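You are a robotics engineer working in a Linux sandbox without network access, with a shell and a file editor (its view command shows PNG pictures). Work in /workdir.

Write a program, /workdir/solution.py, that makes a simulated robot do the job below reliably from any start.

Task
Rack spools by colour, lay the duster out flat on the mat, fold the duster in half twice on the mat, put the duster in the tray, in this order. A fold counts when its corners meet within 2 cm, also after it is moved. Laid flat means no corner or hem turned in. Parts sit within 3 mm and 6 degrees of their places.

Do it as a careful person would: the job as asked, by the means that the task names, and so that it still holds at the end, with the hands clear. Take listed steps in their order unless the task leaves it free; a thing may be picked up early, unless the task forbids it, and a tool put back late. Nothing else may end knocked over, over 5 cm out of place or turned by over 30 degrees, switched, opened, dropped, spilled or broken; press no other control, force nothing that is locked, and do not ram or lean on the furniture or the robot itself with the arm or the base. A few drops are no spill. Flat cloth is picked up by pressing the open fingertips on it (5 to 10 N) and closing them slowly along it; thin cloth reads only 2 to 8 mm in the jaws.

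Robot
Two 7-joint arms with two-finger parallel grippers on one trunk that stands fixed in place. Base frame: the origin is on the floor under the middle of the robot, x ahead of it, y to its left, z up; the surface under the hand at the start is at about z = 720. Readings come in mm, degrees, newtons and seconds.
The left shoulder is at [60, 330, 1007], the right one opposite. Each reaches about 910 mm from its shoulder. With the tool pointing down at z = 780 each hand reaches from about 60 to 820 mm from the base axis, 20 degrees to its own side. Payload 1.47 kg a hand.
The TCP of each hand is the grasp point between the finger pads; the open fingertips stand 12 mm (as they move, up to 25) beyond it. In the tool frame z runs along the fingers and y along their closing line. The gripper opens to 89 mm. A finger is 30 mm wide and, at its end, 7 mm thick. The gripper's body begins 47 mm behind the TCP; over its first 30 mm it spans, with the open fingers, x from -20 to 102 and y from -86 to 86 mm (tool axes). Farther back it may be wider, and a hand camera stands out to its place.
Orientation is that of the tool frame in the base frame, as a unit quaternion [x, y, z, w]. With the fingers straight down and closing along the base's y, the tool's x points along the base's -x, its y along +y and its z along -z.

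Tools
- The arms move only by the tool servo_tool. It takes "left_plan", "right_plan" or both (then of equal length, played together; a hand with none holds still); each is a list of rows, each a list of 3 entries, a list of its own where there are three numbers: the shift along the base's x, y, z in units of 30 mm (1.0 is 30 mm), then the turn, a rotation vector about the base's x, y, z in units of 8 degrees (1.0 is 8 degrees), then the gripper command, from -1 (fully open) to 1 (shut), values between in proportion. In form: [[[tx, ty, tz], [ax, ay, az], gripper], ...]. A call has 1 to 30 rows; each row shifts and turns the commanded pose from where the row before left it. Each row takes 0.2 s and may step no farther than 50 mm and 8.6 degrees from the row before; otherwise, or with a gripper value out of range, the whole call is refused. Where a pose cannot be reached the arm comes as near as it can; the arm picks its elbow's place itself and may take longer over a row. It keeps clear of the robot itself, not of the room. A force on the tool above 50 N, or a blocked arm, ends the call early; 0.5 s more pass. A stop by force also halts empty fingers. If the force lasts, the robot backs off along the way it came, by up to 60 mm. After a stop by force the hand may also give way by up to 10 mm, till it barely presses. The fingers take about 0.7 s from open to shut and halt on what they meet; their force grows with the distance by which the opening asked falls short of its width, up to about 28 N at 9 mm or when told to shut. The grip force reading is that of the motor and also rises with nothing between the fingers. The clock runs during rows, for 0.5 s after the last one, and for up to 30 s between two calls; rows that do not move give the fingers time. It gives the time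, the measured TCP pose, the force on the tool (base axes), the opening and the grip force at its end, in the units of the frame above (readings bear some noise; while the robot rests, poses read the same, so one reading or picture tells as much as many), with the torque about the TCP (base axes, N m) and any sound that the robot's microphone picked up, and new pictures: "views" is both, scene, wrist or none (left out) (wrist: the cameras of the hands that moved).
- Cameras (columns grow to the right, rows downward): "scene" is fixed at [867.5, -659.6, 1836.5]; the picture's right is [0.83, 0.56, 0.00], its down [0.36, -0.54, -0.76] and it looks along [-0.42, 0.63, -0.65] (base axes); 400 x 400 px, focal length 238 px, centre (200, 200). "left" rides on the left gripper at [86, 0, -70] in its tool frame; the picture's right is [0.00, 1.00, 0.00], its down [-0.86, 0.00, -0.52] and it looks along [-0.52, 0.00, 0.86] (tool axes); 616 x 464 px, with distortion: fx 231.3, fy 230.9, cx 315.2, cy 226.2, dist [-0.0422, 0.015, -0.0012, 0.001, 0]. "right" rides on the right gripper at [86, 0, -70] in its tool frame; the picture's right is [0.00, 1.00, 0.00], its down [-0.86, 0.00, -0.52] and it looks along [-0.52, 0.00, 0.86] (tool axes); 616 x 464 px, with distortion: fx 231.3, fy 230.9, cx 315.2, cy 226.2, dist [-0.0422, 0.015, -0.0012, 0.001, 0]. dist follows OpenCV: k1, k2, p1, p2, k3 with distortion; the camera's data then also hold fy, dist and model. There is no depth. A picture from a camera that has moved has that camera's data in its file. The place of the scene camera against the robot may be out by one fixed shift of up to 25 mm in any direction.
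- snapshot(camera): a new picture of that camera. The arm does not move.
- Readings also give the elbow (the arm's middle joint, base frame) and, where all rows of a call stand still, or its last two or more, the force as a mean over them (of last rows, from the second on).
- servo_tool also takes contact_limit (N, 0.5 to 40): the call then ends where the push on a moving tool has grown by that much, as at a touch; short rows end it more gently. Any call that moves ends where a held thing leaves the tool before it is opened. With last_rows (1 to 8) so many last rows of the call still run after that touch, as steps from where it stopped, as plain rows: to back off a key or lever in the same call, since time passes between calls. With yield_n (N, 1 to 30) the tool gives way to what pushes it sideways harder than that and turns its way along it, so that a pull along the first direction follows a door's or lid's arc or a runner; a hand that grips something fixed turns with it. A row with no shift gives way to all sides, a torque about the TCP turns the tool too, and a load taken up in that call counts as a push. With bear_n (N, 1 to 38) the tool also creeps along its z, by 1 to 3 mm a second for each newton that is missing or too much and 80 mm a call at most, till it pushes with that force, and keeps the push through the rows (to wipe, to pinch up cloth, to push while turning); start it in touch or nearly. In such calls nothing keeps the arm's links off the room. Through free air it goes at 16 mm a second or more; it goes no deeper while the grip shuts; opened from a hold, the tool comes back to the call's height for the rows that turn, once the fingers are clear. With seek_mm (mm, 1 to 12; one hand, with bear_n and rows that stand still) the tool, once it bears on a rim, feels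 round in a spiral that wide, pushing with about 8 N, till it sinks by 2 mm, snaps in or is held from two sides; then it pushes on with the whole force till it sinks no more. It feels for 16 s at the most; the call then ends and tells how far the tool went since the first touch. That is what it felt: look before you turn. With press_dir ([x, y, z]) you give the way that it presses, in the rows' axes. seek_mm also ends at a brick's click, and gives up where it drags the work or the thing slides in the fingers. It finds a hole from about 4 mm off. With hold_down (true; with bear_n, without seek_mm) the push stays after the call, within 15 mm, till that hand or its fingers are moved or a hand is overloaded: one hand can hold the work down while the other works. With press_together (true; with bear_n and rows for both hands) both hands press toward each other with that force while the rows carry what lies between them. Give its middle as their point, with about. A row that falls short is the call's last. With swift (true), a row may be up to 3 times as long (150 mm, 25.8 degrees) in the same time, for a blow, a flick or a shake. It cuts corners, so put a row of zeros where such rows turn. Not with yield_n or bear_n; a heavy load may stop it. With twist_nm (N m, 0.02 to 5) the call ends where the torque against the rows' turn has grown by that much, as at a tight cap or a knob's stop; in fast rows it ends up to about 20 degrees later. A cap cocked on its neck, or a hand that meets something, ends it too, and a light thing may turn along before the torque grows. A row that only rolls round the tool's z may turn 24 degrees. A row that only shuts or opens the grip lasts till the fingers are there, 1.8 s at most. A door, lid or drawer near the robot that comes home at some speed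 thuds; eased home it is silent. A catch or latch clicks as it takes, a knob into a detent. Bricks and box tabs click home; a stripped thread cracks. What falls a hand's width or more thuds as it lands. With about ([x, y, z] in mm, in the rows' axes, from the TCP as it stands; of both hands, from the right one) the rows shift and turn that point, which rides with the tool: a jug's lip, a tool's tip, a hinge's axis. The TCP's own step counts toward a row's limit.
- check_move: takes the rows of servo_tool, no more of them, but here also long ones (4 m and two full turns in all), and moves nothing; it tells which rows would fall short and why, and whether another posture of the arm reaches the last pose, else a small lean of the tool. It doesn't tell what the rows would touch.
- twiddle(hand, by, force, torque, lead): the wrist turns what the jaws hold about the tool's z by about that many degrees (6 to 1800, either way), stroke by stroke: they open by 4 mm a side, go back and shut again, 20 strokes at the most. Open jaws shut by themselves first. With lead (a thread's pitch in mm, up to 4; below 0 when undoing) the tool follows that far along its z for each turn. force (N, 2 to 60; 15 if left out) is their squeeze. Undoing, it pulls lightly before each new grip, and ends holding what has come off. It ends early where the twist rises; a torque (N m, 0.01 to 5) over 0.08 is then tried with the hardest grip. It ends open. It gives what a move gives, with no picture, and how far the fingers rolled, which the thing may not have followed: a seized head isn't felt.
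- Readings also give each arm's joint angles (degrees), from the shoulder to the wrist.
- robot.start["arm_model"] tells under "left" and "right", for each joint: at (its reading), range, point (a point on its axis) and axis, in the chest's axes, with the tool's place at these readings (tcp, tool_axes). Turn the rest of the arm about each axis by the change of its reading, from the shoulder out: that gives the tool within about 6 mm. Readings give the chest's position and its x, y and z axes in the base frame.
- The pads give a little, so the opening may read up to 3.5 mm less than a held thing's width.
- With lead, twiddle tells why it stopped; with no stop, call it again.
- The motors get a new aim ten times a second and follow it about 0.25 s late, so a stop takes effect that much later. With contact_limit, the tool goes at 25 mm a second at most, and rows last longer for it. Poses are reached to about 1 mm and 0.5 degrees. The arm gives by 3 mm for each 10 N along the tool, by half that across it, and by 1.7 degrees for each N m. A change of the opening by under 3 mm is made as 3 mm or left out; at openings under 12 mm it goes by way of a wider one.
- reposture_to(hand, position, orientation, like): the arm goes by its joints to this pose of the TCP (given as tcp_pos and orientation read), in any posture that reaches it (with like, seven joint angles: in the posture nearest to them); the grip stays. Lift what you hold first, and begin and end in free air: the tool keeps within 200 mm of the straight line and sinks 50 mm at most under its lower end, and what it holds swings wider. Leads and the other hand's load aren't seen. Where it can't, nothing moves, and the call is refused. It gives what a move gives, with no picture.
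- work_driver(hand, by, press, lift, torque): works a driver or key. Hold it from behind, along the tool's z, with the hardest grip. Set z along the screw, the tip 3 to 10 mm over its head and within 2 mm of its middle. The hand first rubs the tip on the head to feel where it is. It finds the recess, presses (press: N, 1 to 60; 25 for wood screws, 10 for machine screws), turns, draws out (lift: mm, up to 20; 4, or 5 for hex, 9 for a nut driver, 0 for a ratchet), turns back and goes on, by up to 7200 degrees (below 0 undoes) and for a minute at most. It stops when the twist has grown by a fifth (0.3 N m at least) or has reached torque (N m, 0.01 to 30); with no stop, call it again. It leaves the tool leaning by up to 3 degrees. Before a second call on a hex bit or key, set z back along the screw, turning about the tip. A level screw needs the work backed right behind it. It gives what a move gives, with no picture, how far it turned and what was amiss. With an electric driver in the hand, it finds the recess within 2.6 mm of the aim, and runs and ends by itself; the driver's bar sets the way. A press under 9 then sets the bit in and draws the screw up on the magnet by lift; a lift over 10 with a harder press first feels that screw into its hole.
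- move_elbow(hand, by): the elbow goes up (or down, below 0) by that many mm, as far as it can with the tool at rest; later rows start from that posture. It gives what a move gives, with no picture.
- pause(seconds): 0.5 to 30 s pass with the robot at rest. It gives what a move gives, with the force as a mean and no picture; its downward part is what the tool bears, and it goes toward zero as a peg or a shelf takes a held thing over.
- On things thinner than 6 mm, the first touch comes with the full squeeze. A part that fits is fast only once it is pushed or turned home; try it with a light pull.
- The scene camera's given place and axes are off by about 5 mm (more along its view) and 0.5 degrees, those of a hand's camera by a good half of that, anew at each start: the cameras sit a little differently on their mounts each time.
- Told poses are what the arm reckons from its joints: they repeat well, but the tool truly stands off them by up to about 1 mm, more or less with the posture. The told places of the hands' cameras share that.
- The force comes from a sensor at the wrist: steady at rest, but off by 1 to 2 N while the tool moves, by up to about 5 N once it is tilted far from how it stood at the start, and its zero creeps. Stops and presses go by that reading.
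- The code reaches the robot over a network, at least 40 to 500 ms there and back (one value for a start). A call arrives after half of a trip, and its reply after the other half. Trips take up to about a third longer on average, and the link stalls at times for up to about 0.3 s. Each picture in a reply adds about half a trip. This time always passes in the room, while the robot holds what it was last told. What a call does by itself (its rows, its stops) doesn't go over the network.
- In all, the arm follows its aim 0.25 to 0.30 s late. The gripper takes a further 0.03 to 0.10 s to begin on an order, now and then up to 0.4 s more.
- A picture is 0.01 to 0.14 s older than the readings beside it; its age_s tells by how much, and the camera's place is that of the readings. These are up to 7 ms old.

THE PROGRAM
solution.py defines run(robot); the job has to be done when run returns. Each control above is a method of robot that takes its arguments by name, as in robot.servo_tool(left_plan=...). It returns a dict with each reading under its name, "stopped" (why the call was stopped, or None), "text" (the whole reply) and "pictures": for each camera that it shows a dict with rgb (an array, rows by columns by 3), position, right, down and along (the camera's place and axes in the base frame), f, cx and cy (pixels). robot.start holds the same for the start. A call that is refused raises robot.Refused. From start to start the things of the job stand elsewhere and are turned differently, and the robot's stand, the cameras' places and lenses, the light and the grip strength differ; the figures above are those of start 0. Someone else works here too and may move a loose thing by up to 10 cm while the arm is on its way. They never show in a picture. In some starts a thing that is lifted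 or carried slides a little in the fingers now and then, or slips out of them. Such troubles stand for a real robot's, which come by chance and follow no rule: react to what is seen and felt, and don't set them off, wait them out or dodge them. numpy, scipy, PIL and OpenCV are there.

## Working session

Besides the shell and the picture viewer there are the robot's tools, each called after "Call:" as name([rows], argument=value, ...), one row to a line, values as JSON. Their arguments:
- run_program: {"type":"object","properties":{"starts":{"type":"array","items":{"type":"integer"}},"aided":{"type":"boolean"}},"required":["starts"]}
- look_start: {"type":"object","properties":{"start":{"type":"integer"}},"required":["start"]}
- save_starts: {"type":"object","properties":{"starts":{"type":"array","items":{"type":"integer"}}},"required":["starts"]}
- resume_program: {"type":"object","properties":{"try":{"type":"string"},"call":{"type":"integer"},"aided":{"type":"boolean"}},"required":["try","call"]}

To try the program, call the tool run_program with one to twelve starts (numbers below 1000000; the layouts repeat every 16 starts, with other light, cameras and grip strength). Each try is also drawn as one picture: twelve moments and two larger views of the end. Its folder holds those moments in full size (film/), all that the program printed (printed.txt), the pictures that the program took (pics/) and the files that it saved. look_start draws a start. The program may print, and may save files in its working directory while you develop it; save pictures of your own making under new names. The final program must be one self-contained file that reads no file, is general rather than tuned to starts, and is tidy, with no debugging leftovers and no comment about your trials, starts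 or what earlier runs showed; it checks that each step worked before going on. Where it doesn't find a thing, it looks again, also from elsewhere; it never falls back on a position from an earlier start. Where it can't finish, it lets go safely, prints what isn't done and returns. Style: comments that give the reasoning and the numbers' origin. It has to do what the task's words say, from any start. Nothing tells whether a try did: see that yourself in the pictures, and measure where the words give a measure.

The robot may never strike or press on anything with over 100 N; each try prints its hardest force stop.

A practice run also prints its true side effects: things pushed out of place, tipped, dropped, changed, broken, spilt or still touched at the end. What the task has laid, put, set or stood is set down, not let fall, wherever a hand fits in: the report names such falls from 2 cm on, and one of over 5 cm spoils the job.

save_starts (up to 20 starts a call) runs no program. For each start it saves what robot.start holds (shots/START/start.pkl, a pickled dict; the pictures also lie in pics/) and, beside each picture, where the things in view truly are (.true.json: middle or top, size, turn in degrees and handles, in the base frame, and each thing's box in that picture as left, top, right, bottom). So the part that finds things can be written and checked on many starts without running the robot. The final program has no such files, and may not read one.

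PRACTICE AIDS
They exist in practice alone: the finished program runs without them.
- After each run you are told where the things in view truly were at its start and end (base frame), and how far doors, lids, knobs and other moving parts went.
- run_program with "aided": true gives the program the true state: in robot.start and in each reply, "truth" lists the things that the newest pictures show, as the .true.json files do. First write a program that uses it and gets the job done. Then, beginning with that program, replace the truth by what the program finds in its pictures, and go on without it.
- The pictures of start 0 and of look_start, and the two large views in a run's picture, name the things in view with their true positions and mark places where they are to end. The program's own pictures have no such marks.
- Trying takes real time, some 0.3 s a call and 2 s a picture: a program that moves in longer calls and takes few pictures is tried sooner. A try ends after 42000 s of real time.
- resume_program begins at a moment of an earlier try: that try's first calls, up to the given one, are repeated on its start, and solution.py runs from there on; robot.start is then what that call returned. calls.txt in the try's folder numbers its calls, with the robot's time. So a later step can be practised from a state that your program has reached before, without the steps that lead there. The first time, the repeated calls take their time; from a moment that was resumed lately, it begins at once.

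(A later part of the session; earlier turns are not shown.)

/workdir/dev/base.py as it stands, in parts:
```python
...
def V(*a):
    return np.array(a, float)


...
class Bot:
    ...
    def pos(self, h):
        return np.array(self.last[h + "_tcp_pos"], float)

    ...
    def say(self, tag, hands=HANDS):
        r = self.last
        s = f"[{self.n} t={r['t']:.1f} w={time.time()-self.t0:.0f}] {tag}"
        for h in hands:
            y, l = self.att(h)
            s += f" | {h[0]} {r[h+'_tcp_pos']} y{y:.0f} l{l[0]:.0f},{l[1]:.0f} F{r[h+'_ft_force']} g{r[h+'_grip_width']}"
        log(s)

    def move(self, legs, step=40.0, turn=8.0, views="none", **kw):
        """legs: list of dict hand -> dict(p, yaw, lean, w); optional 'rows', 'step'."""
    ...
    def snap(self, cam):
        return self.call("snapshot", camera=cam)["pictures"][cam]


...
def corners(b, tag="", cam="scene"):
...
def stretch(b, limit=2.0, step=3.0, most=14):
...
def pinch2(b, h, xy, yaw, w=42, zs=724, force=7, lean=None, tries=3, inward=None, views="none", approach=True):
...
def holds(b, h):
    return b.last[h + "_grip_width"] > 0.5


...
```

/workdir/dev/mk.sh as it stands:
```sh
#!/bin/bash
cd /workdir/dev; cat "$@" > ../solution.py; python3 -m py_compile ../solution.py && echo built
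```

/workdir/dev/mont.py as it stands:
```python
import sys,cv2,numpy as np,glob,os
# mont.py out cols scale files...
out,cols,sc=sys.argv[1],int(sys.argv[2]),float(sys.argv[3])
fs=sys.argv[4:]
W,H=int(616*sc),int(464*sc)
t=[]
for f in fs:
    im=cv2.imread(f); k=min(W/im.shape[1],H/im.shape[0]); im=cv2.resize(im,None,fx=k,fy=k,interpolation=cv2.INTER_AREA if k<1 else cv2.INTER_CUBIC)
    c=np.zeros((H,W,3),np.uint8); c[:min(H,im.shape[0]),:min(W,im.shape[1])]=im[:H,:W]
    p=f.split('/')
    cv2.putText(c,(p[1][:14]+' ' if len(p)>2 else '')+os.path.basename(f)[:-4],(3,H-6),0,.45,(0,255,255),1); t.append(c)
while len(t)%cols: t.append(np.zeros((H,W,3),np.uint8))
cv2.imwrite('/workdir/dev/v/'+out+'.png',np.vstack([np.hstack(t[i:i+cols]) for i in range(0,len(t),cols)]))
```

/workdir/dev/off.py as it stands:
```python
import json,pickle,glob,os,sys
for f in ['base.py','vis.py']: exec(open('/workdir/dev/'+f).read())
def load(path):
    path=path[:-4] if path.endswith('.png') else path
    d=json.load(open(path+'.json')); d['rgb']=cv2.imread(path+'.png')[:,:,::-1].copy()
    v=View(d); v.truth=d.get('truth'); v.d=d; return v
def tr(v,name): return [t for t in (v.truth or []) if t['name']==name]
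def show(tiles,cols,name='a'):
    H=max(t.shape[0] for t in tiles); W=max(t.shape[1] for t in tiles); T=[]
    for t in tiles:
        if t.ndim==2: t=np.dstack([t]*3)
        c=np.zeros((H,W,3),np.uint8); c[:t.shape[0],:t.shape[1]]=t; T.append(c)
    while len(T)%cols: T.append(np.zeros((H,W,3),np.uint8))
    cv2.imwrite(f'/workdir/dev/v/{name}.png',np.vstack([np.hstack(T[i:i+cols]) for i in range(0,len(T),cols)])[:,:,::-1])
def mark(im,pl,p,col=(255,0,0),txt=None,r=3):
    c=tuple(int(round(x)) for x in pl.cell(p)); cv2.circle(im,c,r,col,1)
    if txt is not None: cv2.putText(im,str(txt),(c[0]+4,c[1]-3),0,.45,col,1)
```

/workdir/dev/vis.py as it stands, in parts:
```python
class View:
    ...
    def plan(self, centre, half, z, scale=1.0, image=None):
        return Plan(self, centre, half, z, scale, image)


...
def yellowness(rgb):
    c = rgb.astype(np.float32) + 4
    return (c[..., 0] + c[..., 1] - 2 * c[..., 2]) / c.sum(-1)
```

View /workdir/dev/v/a.png

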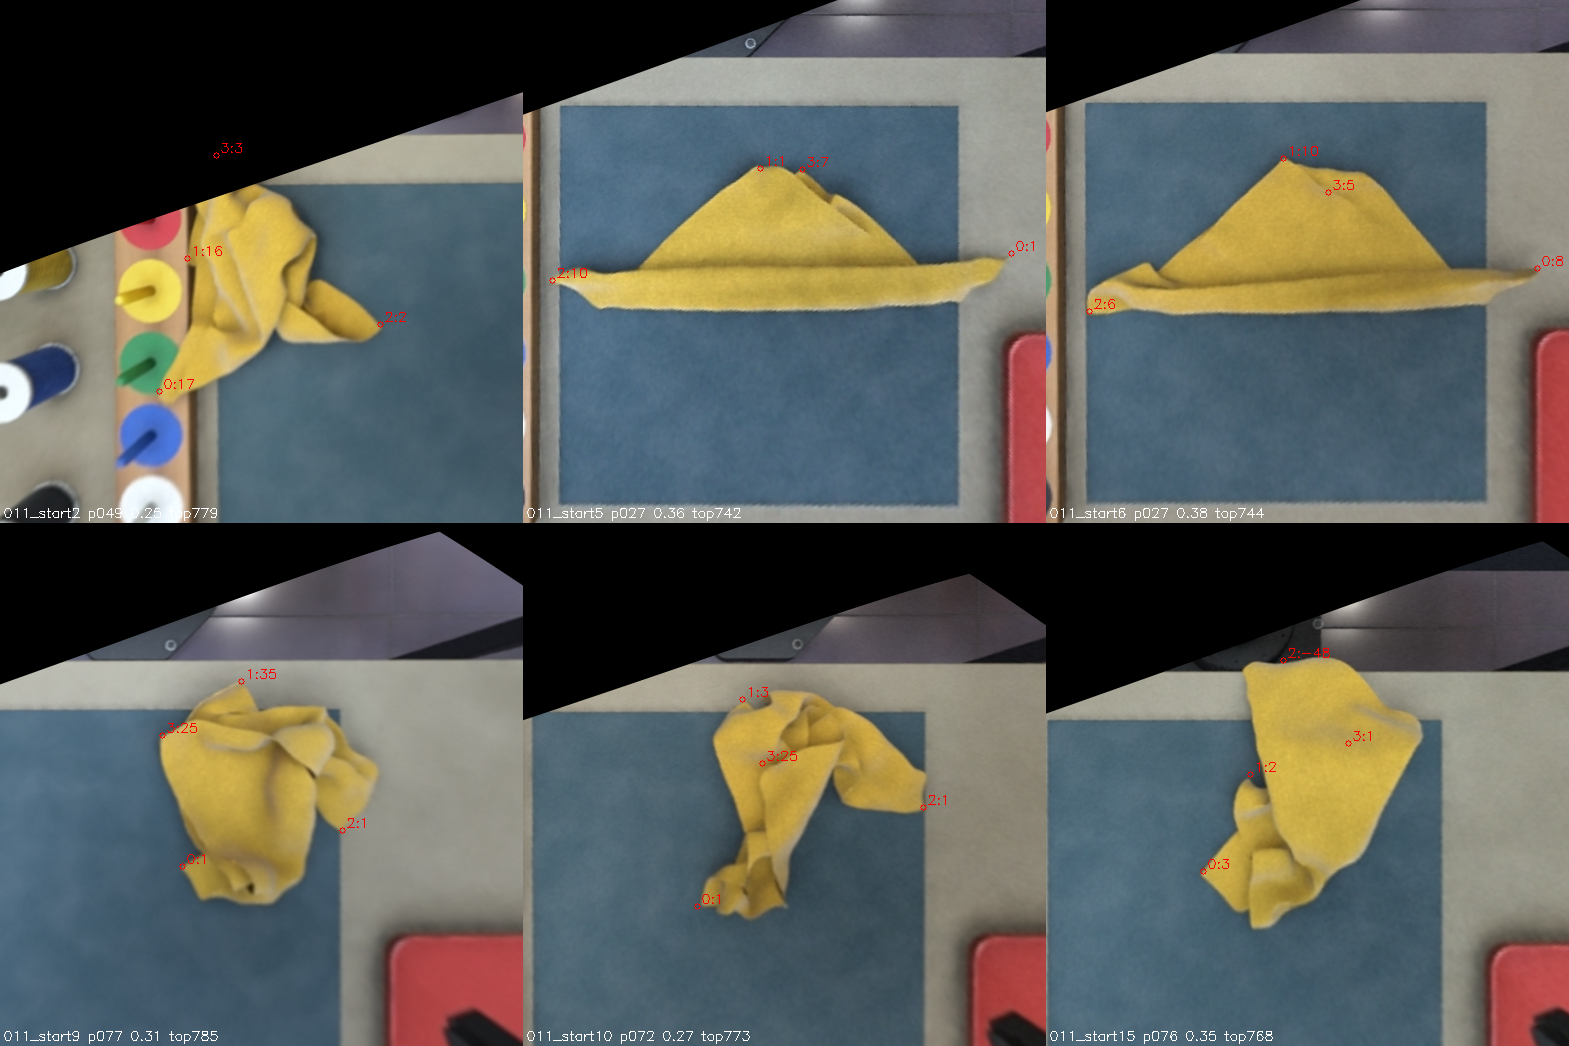

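```bash
cd /workdir
cat > dev/t2.py <<'EOF'
exec(open('/workdir/dev/off.py').read())
for f in ['009_start0/p020_left','005_start0/p027_left','011_start5/p027_left','010_start0/p033_left']:
    v=load('/workdir/runs/'+f); d=tr(v,'duster')[0]
    pl=v.plan(d['centre'],240,728,1); c=pl.rgb.astype(float)
    m=((yellowness(pl.rgb)>0.25)&(c[...,1]>0.7*c[...,0])).astype(np.uint8)
    n,lab,st,_=cv2.connectedComponentsWithStats(m); a=st[1:,4].max(); print(f,a,d['lies_open'],(a/d['lies_open'])**.5)
EOF
python3 dev/t2.py
cat > dev/e8.py <<'EOF'
def run(robot):
    b = Bot(robot)
    L, R = "left", "right"
    mat = V(600, 25)
    cs = corners(b, "start", L)
    A, D = cs[0][:2], cs[3][:2]
    assert pinch2(b, L, A + V(-32, -20), 90, w=48, inward=V(-.7, -.7))
    assert pinch2(b, R, D + V(-27, 16), -90, w=42, inward=V(-.7, .7))
    b.move([{R: dict(z=800), L: dict(z=800), "step": 15}, {L: dict(p=V(440, mat[1] + 107, 1080), auto=1), R: dict(p=V(440, mat[1] - 107, 1080), auto=1)}], step=30); b.say("both")
    assert holds(b, L) and holds(b, R)
    stretch(b, 1.2, 5, 7)
    corners(b, "taut", "scene"); b.snap(R); b.snap(L)
    yl, yr = b.pos(L)[1] - 1, b.pos(R)[1] + 1
    legs = []
    for a in np.radians(np.arange(0, 91, 15)):
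        x, z = 430 + 310 * np.sin(a), 775 + 260 * np.cos(a) * (1 - 0.25 * np.sin(2 * a))
        legs.append({L: dict(p=V(x, yl, z), auto=1), R: dict(p=V(x, yr, z), auto=1)})
    legs.append({L: dict(p=V(x - 12, yl, 752), auto=1), R: dict(p=V(x - 12, yr, 752), auto=1), "step": 10})
    b.move(legs, step=30); b.say("laid")
    corners(b, "laid", R); b.snap(L)
    b.move([{L: {}, R: {}, "rows": 3}, {L: dict(w=44), R: dict(w=44), "rows": 2}], bear_n=3); b.say("unpinch")
    b.move([{L: dict(z=850), R: dict(z=850)}], step=30)
    b.move([{L: dict(p=V(mat[0]-40, mat[1], 1020), yaw=0, w=89, auto=1), R: dict(p=V(mat[0]-100, mat[1]-400, 1000), yaw=-90, w=89)}], step=100, turn=20, swift=True)
    corners(b, "end", L)
EOF
dev/mk.sh base.py vis.py e8.py
```

```text
009_start0/p020_left 56277 0.7 283.5413801999882
005_start0/p027_left 37935 0.48 281.12497220986967
011_start5/p027_left 25804 0.36 267.72705835940036
010_start0/p033_left 49835 0.49 318.9107737795214
built
```

Call:
resume_program(try="009_start0", call=43, aided=true)

```text
start 0: the program ran to its end; ended at 145 s after 21 calls; force stops 0; side effects: none; picture: runs/012_start0/film.png
truly, at the start (base frame, mm): spool middle [555.0, -374.0, 746.0], turned -101.0 degrees; spool middle [434.0, -334.0, 746.0], turned -98.0 degrees; spool middle [573.0, -455.0, 746.0], turned 7.0 degrees; spool middle [548.0, -297.0, 746.0], turned 128.0 degrees; spool middle [487.0, -427.0, 746.0], turned 179.0 degrees; spool middle [679.0, -333.0, 746.0], turned 95.0 degrees; duster middle [516.0, 349.0, 737.0], its own corners [[547.0, 467.0, 721.0], [516.0, 372.0, 720.0], [438.0, 277.0, 721.0], [550.0, 338.0, 721.0]], 26% lying open; mat top [600.0, 25.0, 723.0], turned -90.0 degrees; duster tray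 top [730.0, 350.0, 724.0], turned -90.0 degrees; spool rack middle [605.0, -205.0, 749.0], turned -90.0 degrees
truly, at the end (base frame, mm): spool middle [555.0, -374.0, 746.0], turned -101.0 degrees; spool middle [434.0, -334.0, 746.0], turned -98.0 degrees; spool middle [573.0, -455.0, 746.0], turned 7.0 degrees; spool middle [548.0, -297.0, 746.0], turned 128.0 degrees; spool middle [487.0, -427.0, 746.0], turned 179.0 degrees; spool middle [679.0, -333.0, 746.0], turned 95.0 degrees; duster middle [666.0, 23.0, 729.0], its own corners [[759.0, 161.0, 737.0], [546.0, 116.0, 730.0], [529.0, -85.0, 726.0], [754.0, -104.0, 724.0]], 62% lying open; mat top [600.0, 25.0, 723.0], turned -90.0 degrees; duster tray top [730.0, 350.0, 724.0], turned -90.0 degrees; spool rack middle [605.0, -205.0, 749.0], turned -90.0 degrees
```

```bash
cd /workdir; D=$(ls -d runs/* | tail -1); cut -c1-130 $D/log.txt; python3 dev/mont.py a 3 0.7 $(ls $D/p*.png | tail -6); tail -2 $D/calls.txt
```

```text
   C start [[726, 149, 729], [503, 106, 731], [482, -124, 724], [731, -102, 730]] top 757.0 open 0.7
[4 t=112.5 w=29] pinch w48 | l [694.1, 128.3, 749.5] y90 l0,-0 F[-2.6, 0.8, 7.2] g4.5
[7 t=123.7 w=77] pinch w42 | r [704.6, -87.4, 749.3] y-90 l0,0 F[-0.2, 0.1, 6.7] g3.1
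[8 t=128.0 w=95] both | l [438.8, 133.1, 1075.5] y90 l-0,-0 F[0.1, 0.3, -0.1] g2.4 | r [438.1, -82.5, 1074.0] y-90 l0,-0 F[0.5, 0.
   span 226 f 0.2
   span 235 f 0.6
   span 243 f 3.4
   C taut [[451, 170, 1041], [430, 127, 844], [425, -84, 811], [440, -108, 1029]] top 1075.0 open 0.12
[15 t=137.7 w=139] laid | l [727.0, 145.6, 751.4] y90 l0,0 F[-0.7, -2.7, 1.2] g2.4 | r [728.7, -95.9, 752.5] y-90 l4,1 F[0.2, 3.0,
   C laid [[744, 167, 724], [546, 116, 730], [529, -85, 726], [748, -107, 724]] top 753.0 open 0.59
[18 t=140.4 w=151] unpinch | l [727.9, 146.9, 748.2] y90 l0,0 F[0.1, -0.1, -0.2] g44.4 | r [729.3, -97.2, 750.3] y-90 l4,1 F[1.1, 
   C end [[759, 161, 737], [546, 116, 730], [529, -85, 726], [754, -104, 724]] top 756.0 open 0.62
63 144.6 s servo_tool
64 144.8 s snapshot
```

View /workdir/dev/v/a.png

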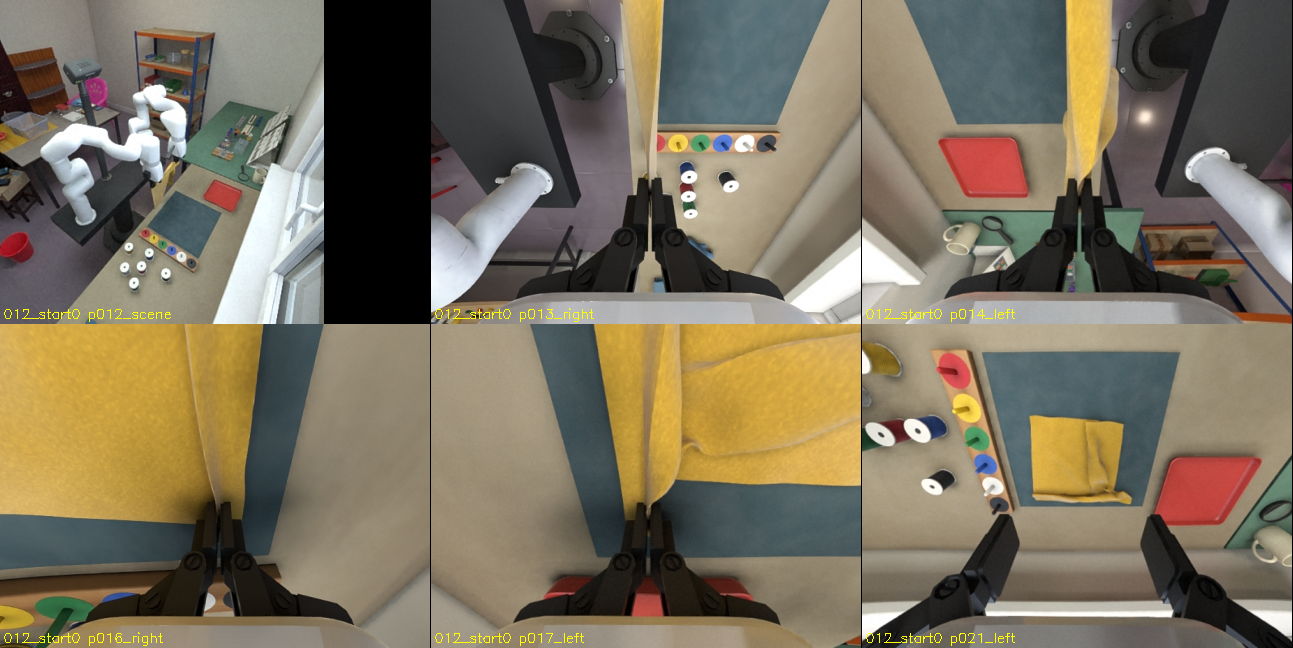

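```bash
cd /workdir; ls; ls dev runs; cat dev/base.py
```

```text
__pycache__
dev
pics
runs
shots
solution.py
start0
dev:
base.py
e1.py
e2.py
e3.py
e4.py
e5.py
e6.py
e7.py
e8.py
e9.py
mk.sh
mont.py
off.py
t1.py
t2.py
top.py
v
vis.py

runs:
002_start0
003_start0
003_start4
003_start7
003_start8
004_start0
004_start1
004_start10
004_start6
004_start7
004_start9
005_start0
005_start10
005_start7
005_start9
006_start0
007_start0
008_start0
009_start0
010_start0
011_start10
011_start15
011_start2
011_start5
011_start6
011_start9
012_start0
import time
import numpy as np
import cv2
from scipy.spatial.transform import Rotation as Rot

HANDS = ("left", "right")
DOWN = Rot.from_quat([0, 1, 0, 0])
UP = np.array([0.0, 0.0, 1.0])
SHOULDER = {"left": np.array([60.0, 330.0, 1007.0]), "right": np.array([60.0, -330.0, 1007.0])}


def log(*a):
    with open("log.txt", "a") as f:
        print(*a, file=f)


def save_pic(name, p, r):
    import pickle
    ok, buf = cv2.imencode(".png", p["rgb"][:, :, ::-1])
    open("p" + name + ".png", "wb").write(buf.tobytes())
    d = {k: (v.tolist() if hasattr(v, "tolist") else v) for k, v in p.items() if k != "rgb"}
    d["truth"] = r.get("truth")
    import json
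    json.dump(d, open("p" + name + ".json", "w"))


def V(*a):
    return np.array(a, float)


def unit(v):
    return np.asarray(v, float) / (np.linalg.norm(v) + 1e-12)


def heading(v):
    return float(np.degrees(np.arctan2(v[1], v[0])))


def direction(deg):
    return V(np.cos(np.radians(deg)), np.sin(np.radians(deg)))


def attitude(yaw, lean=(0, 0)):
    """yaw: heading of the camera's look; lean: xy vector, the way (and degrees) the fingertips swing out."""
    return Rot.from_rotvec([lean[1], -lean[0], 0], degrees=True) * Rot.from_euler("z", yaw, degrees=True) * DOWN


def split_attitude(r):
    z = r.apply([0, 0, 1])
    lean = unit(z[:2]) * np.degrees(np.arccos(np.clip(-z[2], -1, 1)))
    x = (Rot.from_rotvec([lean[1], -lean[0], 0], degrees=True).inv() * r).apply([-1, 0, 0])
    return heading(x), lean


def gcmd(w):
    return float(np.clip(1 - 2 * w / 89.0, -1, 1))


def wind(h, yaw, p):
    """The yaw's value within the one turn that the last joint allows."""
    az = heading(np.asarray(p[:2]) - SHOULDER[h][:2])
    rel = (yaw - az) % 360
    return az + rel - (0 if h == "left" else 360)


def wrist_distance(h, p, lean):
    z = attitude(0, lean).apply([0, 0, 1])
    w = np.asarray(p, float) - 247 * z - SHOULDER[h]
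    side = w - (w @ z) * z
    return float(np.linalg.norm(w - 76 * unit(side)))


def lean_for(h, p, limit=622, along=None):
    out = unit(np.asarray(p[:2], float) - SHOULDER[h][:2])
    if along is not None:
        out = along * np.sign(along @ out)
    for a in range(0, 91, 2):
        if wrist_distance(h, p, out * a) <= limit:
            break
    return out * a


class Bot:
    def __init__(self, robot):
        self.robot = robot
        self.last = self.seen = robot.start
        if "left_tcp_pos" not in robot.start:
            self.last = robot.pause(seconds=0.5)
            robot.start.update({k: v for k, v in self.last.items() if k not in ("pictures", "truth")})
        self.width = {h: (89.0 if robot.start[h + "_grip_width"] > 85 else 0.0 if robot.start[h + "_grip_width"] < 12 else robot.start[h + "_grip_width"]) for h in HANDS}
        self.n = 0
        self.t0 = time.time()

    def pos(self, h):
        return np.array(self.last[h + "_tcp_pos"], float)

    def rot(self, h):
        return Rot.from_quat(self.last[h + "_orientation"])

    def att(self, h):
        yaw, lean = split_attitude(self.rot(h))
        az = heading(self.pos(h)[:2] - SHOULDER[h][:2])
        j7 = self.last[h + "_joint angles"][6]
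        guess = az + (180 + j7) * (1 if h == "left" else -1)
        return yaw + 360 * round((guess - yaw) / 360), lean

    def call(self, name, **kw):
        r = getattr(self.robot, name)(**kw)
        self.n += 1
        if r.get("pictures"):
            self.seen = r
            for c, p in r["pictures"].items():
                save_pic(f"{self.n:03d}_{c}", p, r)
        if name in ("snapshot", "check_move"):
            return r
        self.last = r
        extra = [l for l in self.last["text"].split("\n") if not l.startswith(("left_", "right_", "chest", "t:", "left joints", "right joints"))]
        if extra and extra[0] != "taken" and "as much as was asked" not in extra[0]:
            log("   !", self.n, " ".join(extra)[:400])
        return self.last

    def say(self, tag, hands=HANDS):
        r = self.last
        s = f"[{self.n} t={r['t']:.1f} w={time.time()-self.t0:.0f}] {tag}"
        for h in hands:
            y, l = self.att(h)
            s += f" | {h[0]} {r[h+'_tcp_pos']} y{y:.0f} l{l[0]:.0f},{l[1]:.0f} F{r[h+'_ft_force']} g{r[h+'_grip_width']}"
        log(s)

    def move(self, legs, step=40.0, turn=8.0, views="none", **kw):
        """legs: list of dict hand -> dict(p, yaw, lean, w); optional 'rows', 'step'."""
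        if isinstance(legs, dict):
            legs = [legs]
        hands = [h for h in HANDS if any(h in leg for leg in legs)]
        cur = {}
        for h in hands:
            yaw, lean = self.att(h)
            cur[h] = np.r_[self.pos(h), yaw, lean, self.width[h]]
        rows = {h: [] for h in hands}
        for leg in legs:
            goal = {}
            n = leg.get("rows", 1)
            for h in hands:
                g, d = cur[h].copy(), leg.get(h, {})
                if "p" in d: g[:3] = d["p"]
                if "z" in d: g[2] = d["z"]
                if "d" in d: g[:3] += d["d"]
                if "yaw" in d: g[3] = d["yaw"]
                if "lean" in d: g[4:6] = d["lean"]
                if "w" in d: g[6] = d["w"]
                if d.get("auto"): g[4:6] = lean_for(h, g[:3])
                goal[h] = g
                e = g - cur[h]
                n = max(n, int(np.ceil(np.linalg.norm(e[:3]) / leg.get("step", step))), int(np.ceil((abs(e[3]) + np.linalg.norm(e[4:6])) / turn)))
            for h in hands:
                a = cur[h]
                for i in range(1, n + 1):
                    c = cur[h] + (goal[h] - cur[h]) * i / n
                    dr = (attitude(c[3], c[4:6]) * attitude(a[3], a[4:6]).inv()).as_rotvec(degrees=True)
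                    rows[h].append([((c - a)[:3] / 30).tolist(), (dr / 8).tolist(), gcmd(c[6])])
                    a = c
                cur[h] = goal[h]
        total = len(rows[hands[0]])
        for i in range(0, total, 30):
            plan = {h + "_plan": rows[h][i:i + 30] for h in hands}
            r = self.call("servo_tool", views=views if i + 30 >= total else "none", **plan, **kw)
            for h in hands:
                self.width[h] = (1 - plan[h + "_plan"][-1][2]) * 44.5
            if r["stopped"]:
                break
        return r

    def snap(self, cam):
        return self.call("snapshot", camera=cam)["pictures"][cam]


def truth(r, name):
    return [x for x in (r.get("truth") or []) if x["name"] == name]


def corners(b, tag="", cam="scene"):
    if cam:
        b.snap(cam)
    d = truth(b.seen, "duster")
    if not d:
        log("   no duster in view"); return None
    d = d[0]
    log("   C", tag, [[int(v) for v in c] for c in d["own_corners"]], "top", d["top_z"], "open", d["lies_open"])
    return np.array(d["own_corners"])


def pinch(b, spec, w=36, force=7, z0=756, views="none", rows=2):
    """spec: hand -> (xy, yaw[, lean])"""
    hs = list(spec)
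    b.move([{h: dict(p=V(*spec[h][0], 850), yaw=wind(h, spec[h][1], spec[h][0]), lean=(spec[h] + ((0, 0),))[2], w=w) for h in hs}, {h: {} for h in hs}], step=100, turn=20, swift=True)
    b.move({h: dict(p=V(*spec[h][0], z0)) for h in hs}, views=views)
    for h in hs:
        b.move({h: dict(z=725)}, step=5, contact_limit=3); b.say("touch", [h])
        b.move([{h: {}, "rows": 2}, {h: dict(w=0), "rows": rows}], bear_n=force, views=views); b.say("shut", [h])


def stretch(b, limit=2.0, step=3.0, most=14):
    L, R = HANDS
    u = unit(b.pos(L) - b.pos(R)) * [1, 1, 0]
    for k in range(most):
        b.move([{L: dict(d=u * step), R: dict(d=-u * step)}, {L: {}, R: {}, "rows": 2}])
        f = (np.array(b.last["right_ft_force"]) - b.last["left_ft_force"]) @ u / 2
        log(f"   span {np.linalg.norm(b.pos(L)-b.pos(R)):.0f} f {f:.1f}")
        if f > limit:
            break


def tip_len(w):
    return float(np.interp(w, [0, 36, 50, 70, 84, 89], [26, 25, 23.5, 19.7, 15, 12]))


def fast(b, spec):
    return b.move([spec, {h: {} for h in spec}], step=110, turn=22, swift=True)


def tcp_for(xy, z, yaw, lean, w):
    """TCP such that the fingertips' middle is over xy and their lowest edge at z."""
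    R = attitude(yaw, lean)
    ax = R.as_matrix()
    tip = ax[:, 2] * tip_len(w)
    low = abs(ax[2, 0]) * 15 + abs(ax[2, 1]) * (w / 2 + 7)
    return V(xy[0] - tip[0], xy[1] - tip[1], z + low - tip[2])


def pinch2(b, h, xy, yaw, w=42, zs=724, force=7, lean=None, tries=3, inward=None, views="none", approach=True):
    xy = np.array(xy[:2], float)
    for k in range(tries):
        yw = wind(h, yaw, xy)
        ln = lean_for(h, V(*xy, 750), 632, along=direction(yaw)) if lean is None else lean
        if k == 0 and approach:
            if b.pos(h)[2] < 830:
                b.move({h: dict(z=840)})
            fast(b, {h: dict(p=tcp_for(xy, zs + 90, yw, ln, w), yaw=yw, lean=ln, w=w)})
        else:
            b.move([{h: dict(w=w)}, {h: dict(d=V(0, 0, 25))}, {h: dict(p=tcp_for(xy, zs + 25, yw, ln, w))}])
        b.move([{h: dict(p=tcp_for(xy, zs + 18, yw, ln, w))}, {h: dict(p=tcp_for(xy, zs + 1, yw, ln, w)), "step": 9}], views=views)
        b.move([{h: {}, "rows": 3}, {h: dict(w=0), "rows": 2}], bear_n=force, views=views)
        b.say(f"pinch w{w}", [h])
        if b.last[h + "_grip_width"] > 1.55:
            return True
        w += 5
        if inward is not None:
            xy = xy + inward * 4
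    return False


def holds(b, h):
    return b.last[h + "_grip_width"] > 0.5


def shake(b, h, amp=45, n=3):
    legs = []
    for k in range(n):
        legs += [{h: dict(d=V(0, 0, -amp))}, {h: dict(d=V(0, 0, amp))}]
    b.move(legs + [{h: {}}], step=150, swift=True)
```

```bash
cd /workdir; cat dev/vis.py; cat dev/off.py dev/top.py dev/mont.py dev/mk.sh; cat dev/e9.py
```

```text
class View:
    """One picture with its camera: maps between pixels and the base frame."""

    def __init__(self, pic):
        self.rgb = np.asarray(pic["rgb"])
        self.eye = np.array(pic["position"], float)
        self.axes = np.array([pic["right"], pic["down"], pic["along"]], float)
        self.K = np.array([[pic["f"], 0, pic["cx"]], [0, pic.get("fy", pic["f"]), pic["cy"]], [0, 0, 1.0]])
        self.K[:2, 2] -= 0.5
        self.dist = np.array(pic.get("dist", np.zeros(5)), float)

    def pixels(self, pts):
        q = (np.asarray(pts, float) - self.eye) @ self.axes.T
        depth = np.maximum(q[..., 2], 1e-6)
        x, y = q[..., 0] / depth, q[..., 1] / depth
        far = x * x + y * y > 4.0
        x, y = np.where(far, 3.0, x), np.where(far, 3.0, y)
        r2 = x * x + y * y
        k1, k2, p1, p2, k3 = self.dist
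        k = 1 + r2 * (k1 + r2 * (k2 + r2 * k3))
        u = x * k + 2 * p1 * x * y + p2 * (r2 + 2 * x * x)
        v = y * k + p1 * (r2 + 2 * y * y) + 2 * p2 * x * y
        return np.stack([self.K[0, 0] * u + self.K[0, 2], self.K[1, 1] * v + self.K[1, 2]], -1)

    def rays(self, px):
        n = cv2.undistortPointsIter(np.asarray(px, float).reshape(-1, 1, 2), self.K, self.dist, None, None, (3, 20, 1e-9)).reshape(-1, 2)
        return np.c_[n, np.ones(len(n))] @ self.axes

    def on_plane(self, px, z):
        d = self.rays(px)
        return self.eye + d * ((z - self.eye[2]) / d[:, 2])[:, None]

    def plan(self, centre, half, z, scale=1.0, image=None):
        return Plan(self, centre, half, z, scale, image)


class Plan:
    """A picture redrawn as seen straight from above on the level z: columns along y, rows along x."""

    def __init__(self, view, centre, half, z, scale=1.0, image=None):
        half = np.broadcast_to(half, 2)
        self.view, self.z, self.scale = view, z, scale
        self.origin = np.asarray(centre[:2], float) - half
        x, y = np.meshgrid(*[self.origin[i] + scale * np.arange(int(2 * half[i] / scale) + 1) for i in (0, 1)], indexing="ij")
        self.xy = np.stack([x, y], -1)
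        self.px = view.pixels(np.stack([x, y, np.full_like(x, z)], -1)).astype(np.float32)
        self.rgb = self.warp(view.rgb if image is None else image)
        self.seen = self.warp(np.full(view.rgb.shape[:2], 255, np.uint8)) == 255

    def warp(self, image):
        return cv2.remap(image, self.px, None, cv2.INTER_LINEAR)

    def mm(self, col_row):
        return self.origin + self.scale * np.asarray(col_row, float)[..., ::-1]

    def cell(self, xy):
        return ((np.asarray(xy, float)[..., :2] - self.origin) / self.scale)[..., ::-1]


def yellowness(rgb):
    c = rgb.astype(np.float32) + 4
    return (c[..., 0] + c[..., 1] - 2 * c[..., 2]) / c.sum(-1)
import json,pickle,glob,os,sys
for f in ['base.py','vis.py']: exec(open('/workdir/dev/'+f).read())
def load(path):
    path=path[:-4] if path.endswith('.png') else path
    d=json.load(open(path+'.json')); d['rgb']=cv2.imread(path+'.png')[:,:,::-1].copy()
    v=View(d); v.truth=d.get('truth'); v.d=d; return v
def tr(v,name): return [t for t in (v.truth or []) if t['name']==name]
def show(tiles,cols,name='a'):
    H=max(t.shape[0] for t in tiles); W=max(t.shape[1] for t in tiles); T=[]
    for t in tiles:
        if t.ndim==2: t=np.dstack([t]*3)
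        c=np.zeros((H,W,3),np.uint8); c[:t.shape[0],:t.shape[1]]=t; T.append(c)
    while len(T)%cols: T.append(np.zeros((H,W,3),np.uint8))
    cv2.imwrite(f'/workdir/dev/v/{name}.png',np.vstack([np.hstack(T[i:i+cols]) for i in range(0,len(T),cols)])[:,:,::-1])
def mark(im,pl,p,col=(255,0,0),txt=None,r=3):
    c=tuple(int(round(x)) for x in pl.cell(p)); cv2.circle(im,c,r,col,1)
    if txt is not None: cv2.putText(im,str(txt),(c[0]+4,c[1]-3),0,.45,col,1)
exec(open('/workdir/dev/off.py').read())
# top.py cols scale half files
cols,sc,half=int(sys.argv[1]),float(sys.argv[2]),float(sys.argv[3])
T=[]
for f in sys.argv[4:]:
    v=load(f); d=tr(v,'duster')
    if not d: continue
    d=d[0]
    pl=v.plan(d['centre'],half,724,sc); im=pl.rgb.copy()
    for i,c in enumerate(d['own_corners']): mark(im,pl,v.on_plane(v.pixels(c),724)[0],txt=f'{i}:{c[2]-723:.0f}')
    cv2.putText(im,f.split('/')[-2][:14]+' '+os.path.basename(f)[:4]+f" {d['lies_open']} top{d['top_z']:.0f}",(3,im.shape[0]-6),0,.45,(255,255,255),1)
    T.append(im)
show(T,cols)
import sys,cv2,numpy as np,glob,os
# mont.py out cols scale files...
out,cols,sc=sys.argv[1],int(sys.argv[2]),float(sys.argv[3])
fs=sys.argv[4:]
W,H=int(616*sc),int(464*sc)
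t=[]
for f in fs:
    im=cv2.imread(f); k=min(W/im.shape[1],H/im.shape[0]); im=cv2.resize(im,None,fx=k,fy=k,interpolation=cv2.INTER_AREA if k<1 else cv2.INTER_CUBIC)
    c=np.zeros((H,W,3),np.uint8); c[:min(H,im.shape[0]),:min(W,im.shape[1])]=im[:H,:W]
    p=f.split('/')
    cv2.putText(c,(p[1][:14]+' ' if len(p)>2 else '')+os.path.basename(f)[:-4],(3,H-6),0,.45,(0,255,255),1); t.append(c)
while len(t)%cols: t.append(np.zeros((H,W,3),np.uint8))
cv2.imwrite('/workdir/dev/v/'+out+'.png',np.vstack([np.hstack(t[i:i+cols]) for i in range(0,len(t),cols)]))
#!/bin/bash
cd /workdir/dev; cat "$@" > ../solution.py; python3 -m py_compile ../solution.py && echo built
def one_hand_lay(b, mat):
    L = "left"
    u = direction(90)
    C = mat[:2] + V(-70, -110)
    p = b.pos(L)
    b.move([{L: dict(z=800), "step": 20}, {L: dict(p=V(*(p[:2] * .6 + mat[:2] * .4), 1050), auto=1)}, {L: dict(p=V(*(C + u * 40), 1170), yaw=90, auto=1)}], step=40); b.say("lift", [L])
    b.move([{L: dict(d=V(0, 0, 0)), "rows": 3}]); corners(b, "hang", "scene")
    legs = []
    for k in range(3):
        legs += [{L: dict(d=V(70, 0, 0))}, {L: dict(d=V(-70, 0, 0))}]
    b.move(legs + [{L: {}, "rows": 8}], step=150, swift=True); corners(b, "shaken", "scene")
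    legs = [{L: dict(p=V(*(C + u * 390 * np.sin(a)), 752 + 365 * np.cos(a) * (1 - 0.25 * np.sin(2 * a))), auto=1)} for a in np.radians(np.arange(0, 91, 15))]
    b.move(legs, step=30); b.say("down", [L])


def trailing(b, mat):
    v = View(b.snap("right"))
    cs = corners(b, "down", None)
    pl = v.plan(mat[:2] + V(0, 60), (230, 240), 724, 1.0)
    m = (cv2.GaussianBlur(yellowness(pl.rgb), (0, 0), 1) > 0.3) & (pl.rgb[..., 1] > 0.62 * pl.rgb[..., 0])
    n, lab, st, _ = cv2.connectedComponentsWithStats(m.astype(np.uint8))
    pts = pl.xy[lab == 1 + np.argmax(st[1:, 4])]
    dist = np.linalg.norm(pts - b.pos("left")[:2], axis=1)
    tip = pts[np.argmax(dist)]
    near = pts[np.linalg.norm(pts - tip, axis=1) < 50]
    inward = unit(near.mean(0) - tip)
    log(f"   tip {tip} len {dist.max():.0f} wedge {len(near) / 2500 / np.pi * 360:.0f}")
    return tip, inward, dist.max()


def run(robot):
    b = Bot(robot)
    d = truth(robot.start, "duster")[0]
    mat = np.array(truth(robot.start, "mat")[0]["top"])
    c = np.array(d["own_corners"][0])
    L, R = "left", "right"
    look = dict(p=V(mat[0] - 70, mat[1] - 130, 960), yaw=-270, auto=1, w=89)
    park = dict(p=V(mat[0] - 120, min(mat[1] - 400, -250), 980), yaw=-270, lean=(0, 0), w=89)
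    fast(b, {R: park})
    pinch2(b, L, c[:2] - direction(55) * 22, 55, w=38, zs=721)
    for k in range(4):
        one_hand_lay(b, mat)
        fast(b, {R: look})
        tip, inward, length = trailing(b, mat)
        if length > 350:
            break
        fast(b, {R: park})
        b.move([{L: dict(w=45)}, {L: dict(z=860)}])
        pinch2(b, L, tip + inward * 28, heading(-inward), inward=inward)
    pinch2(b, R, tip + inward * 28, heading(-inward), inward=inward)
    x0 = mat[0] + 170
    span = np.linalg.norm(b.pos(L)[:2] - b.pos(R)[:2]) - 30
    yc = mat[1] + 25
    b.move([{R: dict(z=800, d=V(0, 10, 0)), L: dict(z=800, d=V(0, -10, 0)), "step": 20}, {L: dict(p=V(mat[0], yc + span / 2, 990), auto=1), R: dict(p=V(mat[0], yc - span / 2, 990), yaw=-90, auto=1)}], step=30); b.say("both")
    stretch(b, 1.0, 5, 6)
    corners(b, "taut", "scene")
    yl, yr = b.pos(L)[1], b.pos(R)[1]
    x0 = mat[0] - 215
    legs = []
    for a in np.radians(np.arange(0, 91, 15)):
        x, z = x0 + 195 * np.sin(a), 753 + 200 * np.cos(a) * (1 - 0.25 * np.sin(2 * a))
        legs.append({L: dict(p=V(x, yl, z), auto=1), R: dict(p=V(x, yr, z), auto=1)})
    b.move(legs, step=30); b.say("laid")
    b.move([{L: dict(w=45), R: dict(w=45)}, {L: {}, R: {}}, {L: dict(z=900), R: dict(z=900)}], step=30)
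    fast(b, {L: dict(p=V(mat[0] - 60, mat[1], 1020), yaw=wind(L, 20, mat), w=89, auto=1), R: park})
    corners(b, "triangle", L)
```

```bash
cd /workdir; python3 dev/mont.py a 3 0.8 start0/pics/000_scene.png start0/pics/000_left.png start0/pics/000_right.png; cat shots/0/pics/*left*.true.json | python3 -c "
import json,sys
d=json.load(sys.stdin)
for t in (d if isinstance(d,list) else d.get('things',d)): print(t)
" | cut -c1-700; ls runs/012_start0 | head -50
```

```text
{'name': 'spool', 'centre': [555.0, -374.0, 746.0], 'size': [45.0, 45.0, 52.0], 'yaw': -101.0, 'tilt': 0, 'foot_top_z': [720.0, 772.0], 'box': [-6, 207, 44, 245]}
{'name': 'spool', 'centre': [434.0, -334.0, 746.0], 'size': [45.0, 45.0, 52.0], 'yaw': -98.0, 'tilt': 0, 'foot_top_z': [720.0, 772.0], 'box': [-8, 136, 29, 172]}
{'name': 'spool', 'centre': [573.0, -455.0, 746.0], 'size': [45.0, 45.0, 52.0], 'yaw': 7.0, 'tilt': 0, 'foot_top_z': [720.0, 772.0]}
{'name': 'spool', 'centre': [548.0, -297.0, 746.0], 'size': [45.0, 45.0, 52.0], 'yaw': 128.0, 'tilt': 0, 'foot_top_z': [720.0, 772.0], 'box': [29, 204, 88, 242]}
{'name': 'spool', 'centre': [487.0, -427.0, 746.0], 'size': [45.0, 45.0, 52.0], 'yaw': 179.0, 'tilt': 0, 'foot_top_z': [720.0, 772.0]}
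{'name': 'spool', 'centre': [679.0, -333.0, 746.0], 'size': [45.0, 45.0, 52.0], 'yaw': 95.0, 'tilt': 0, 'foot_top_z': [720.0, 772.0], 'box': [56, 261, 103, 296]}
{'name': 'duster', 'centre': [516.0, 349.0, 737.0], 'corners': [[466.0, 445.0, 730.0], [454.0, 248.0, 721.0], [522.0, 251.0, 737.0], [547.0, 467.0, 721.0]], 'top_z': 771.0, 'own_corners': [[547.0, 467.0, 721.0], [516.0, 372.0, 720.0], [438.0, 277.0, 721.0], [550.0, 338.0, 721.0]], 'lies_open': 0.26, 'box': [376, 153, 504, 239]}
{'name': 'mat', 'top': [600.0, 25.0, 723.0], 'size': [360.0, 360.0], 'yaw': -90.0}
{'name': 'duster tray', 'top': [730.0, 350.0, 724.0], 'size': [211.0, 211.0], 'yaw': -90.0}
{'name': 'spool rack', 'centre': [605.0, -205.0, 749.0], 'size': [64.0, 375.0, 58.0], 'yaw': -90.0, 'tilt': 0, 'foot_top_z': [720.0, 778.0], 'box': [58, 141, 178, 319]}
calls.txt
film
film.png
log.txt
p001_left.json
p001_left.png
p012_scene.json
p012_scene.png
p013_right.json
p013_right.png
p014_left.json
p014_left.png
p016_right.json
p016_right.png
p017_left.json
p017_left.png
p021_left.json
p021_left.png
pics
printed.txt
solution.py
```

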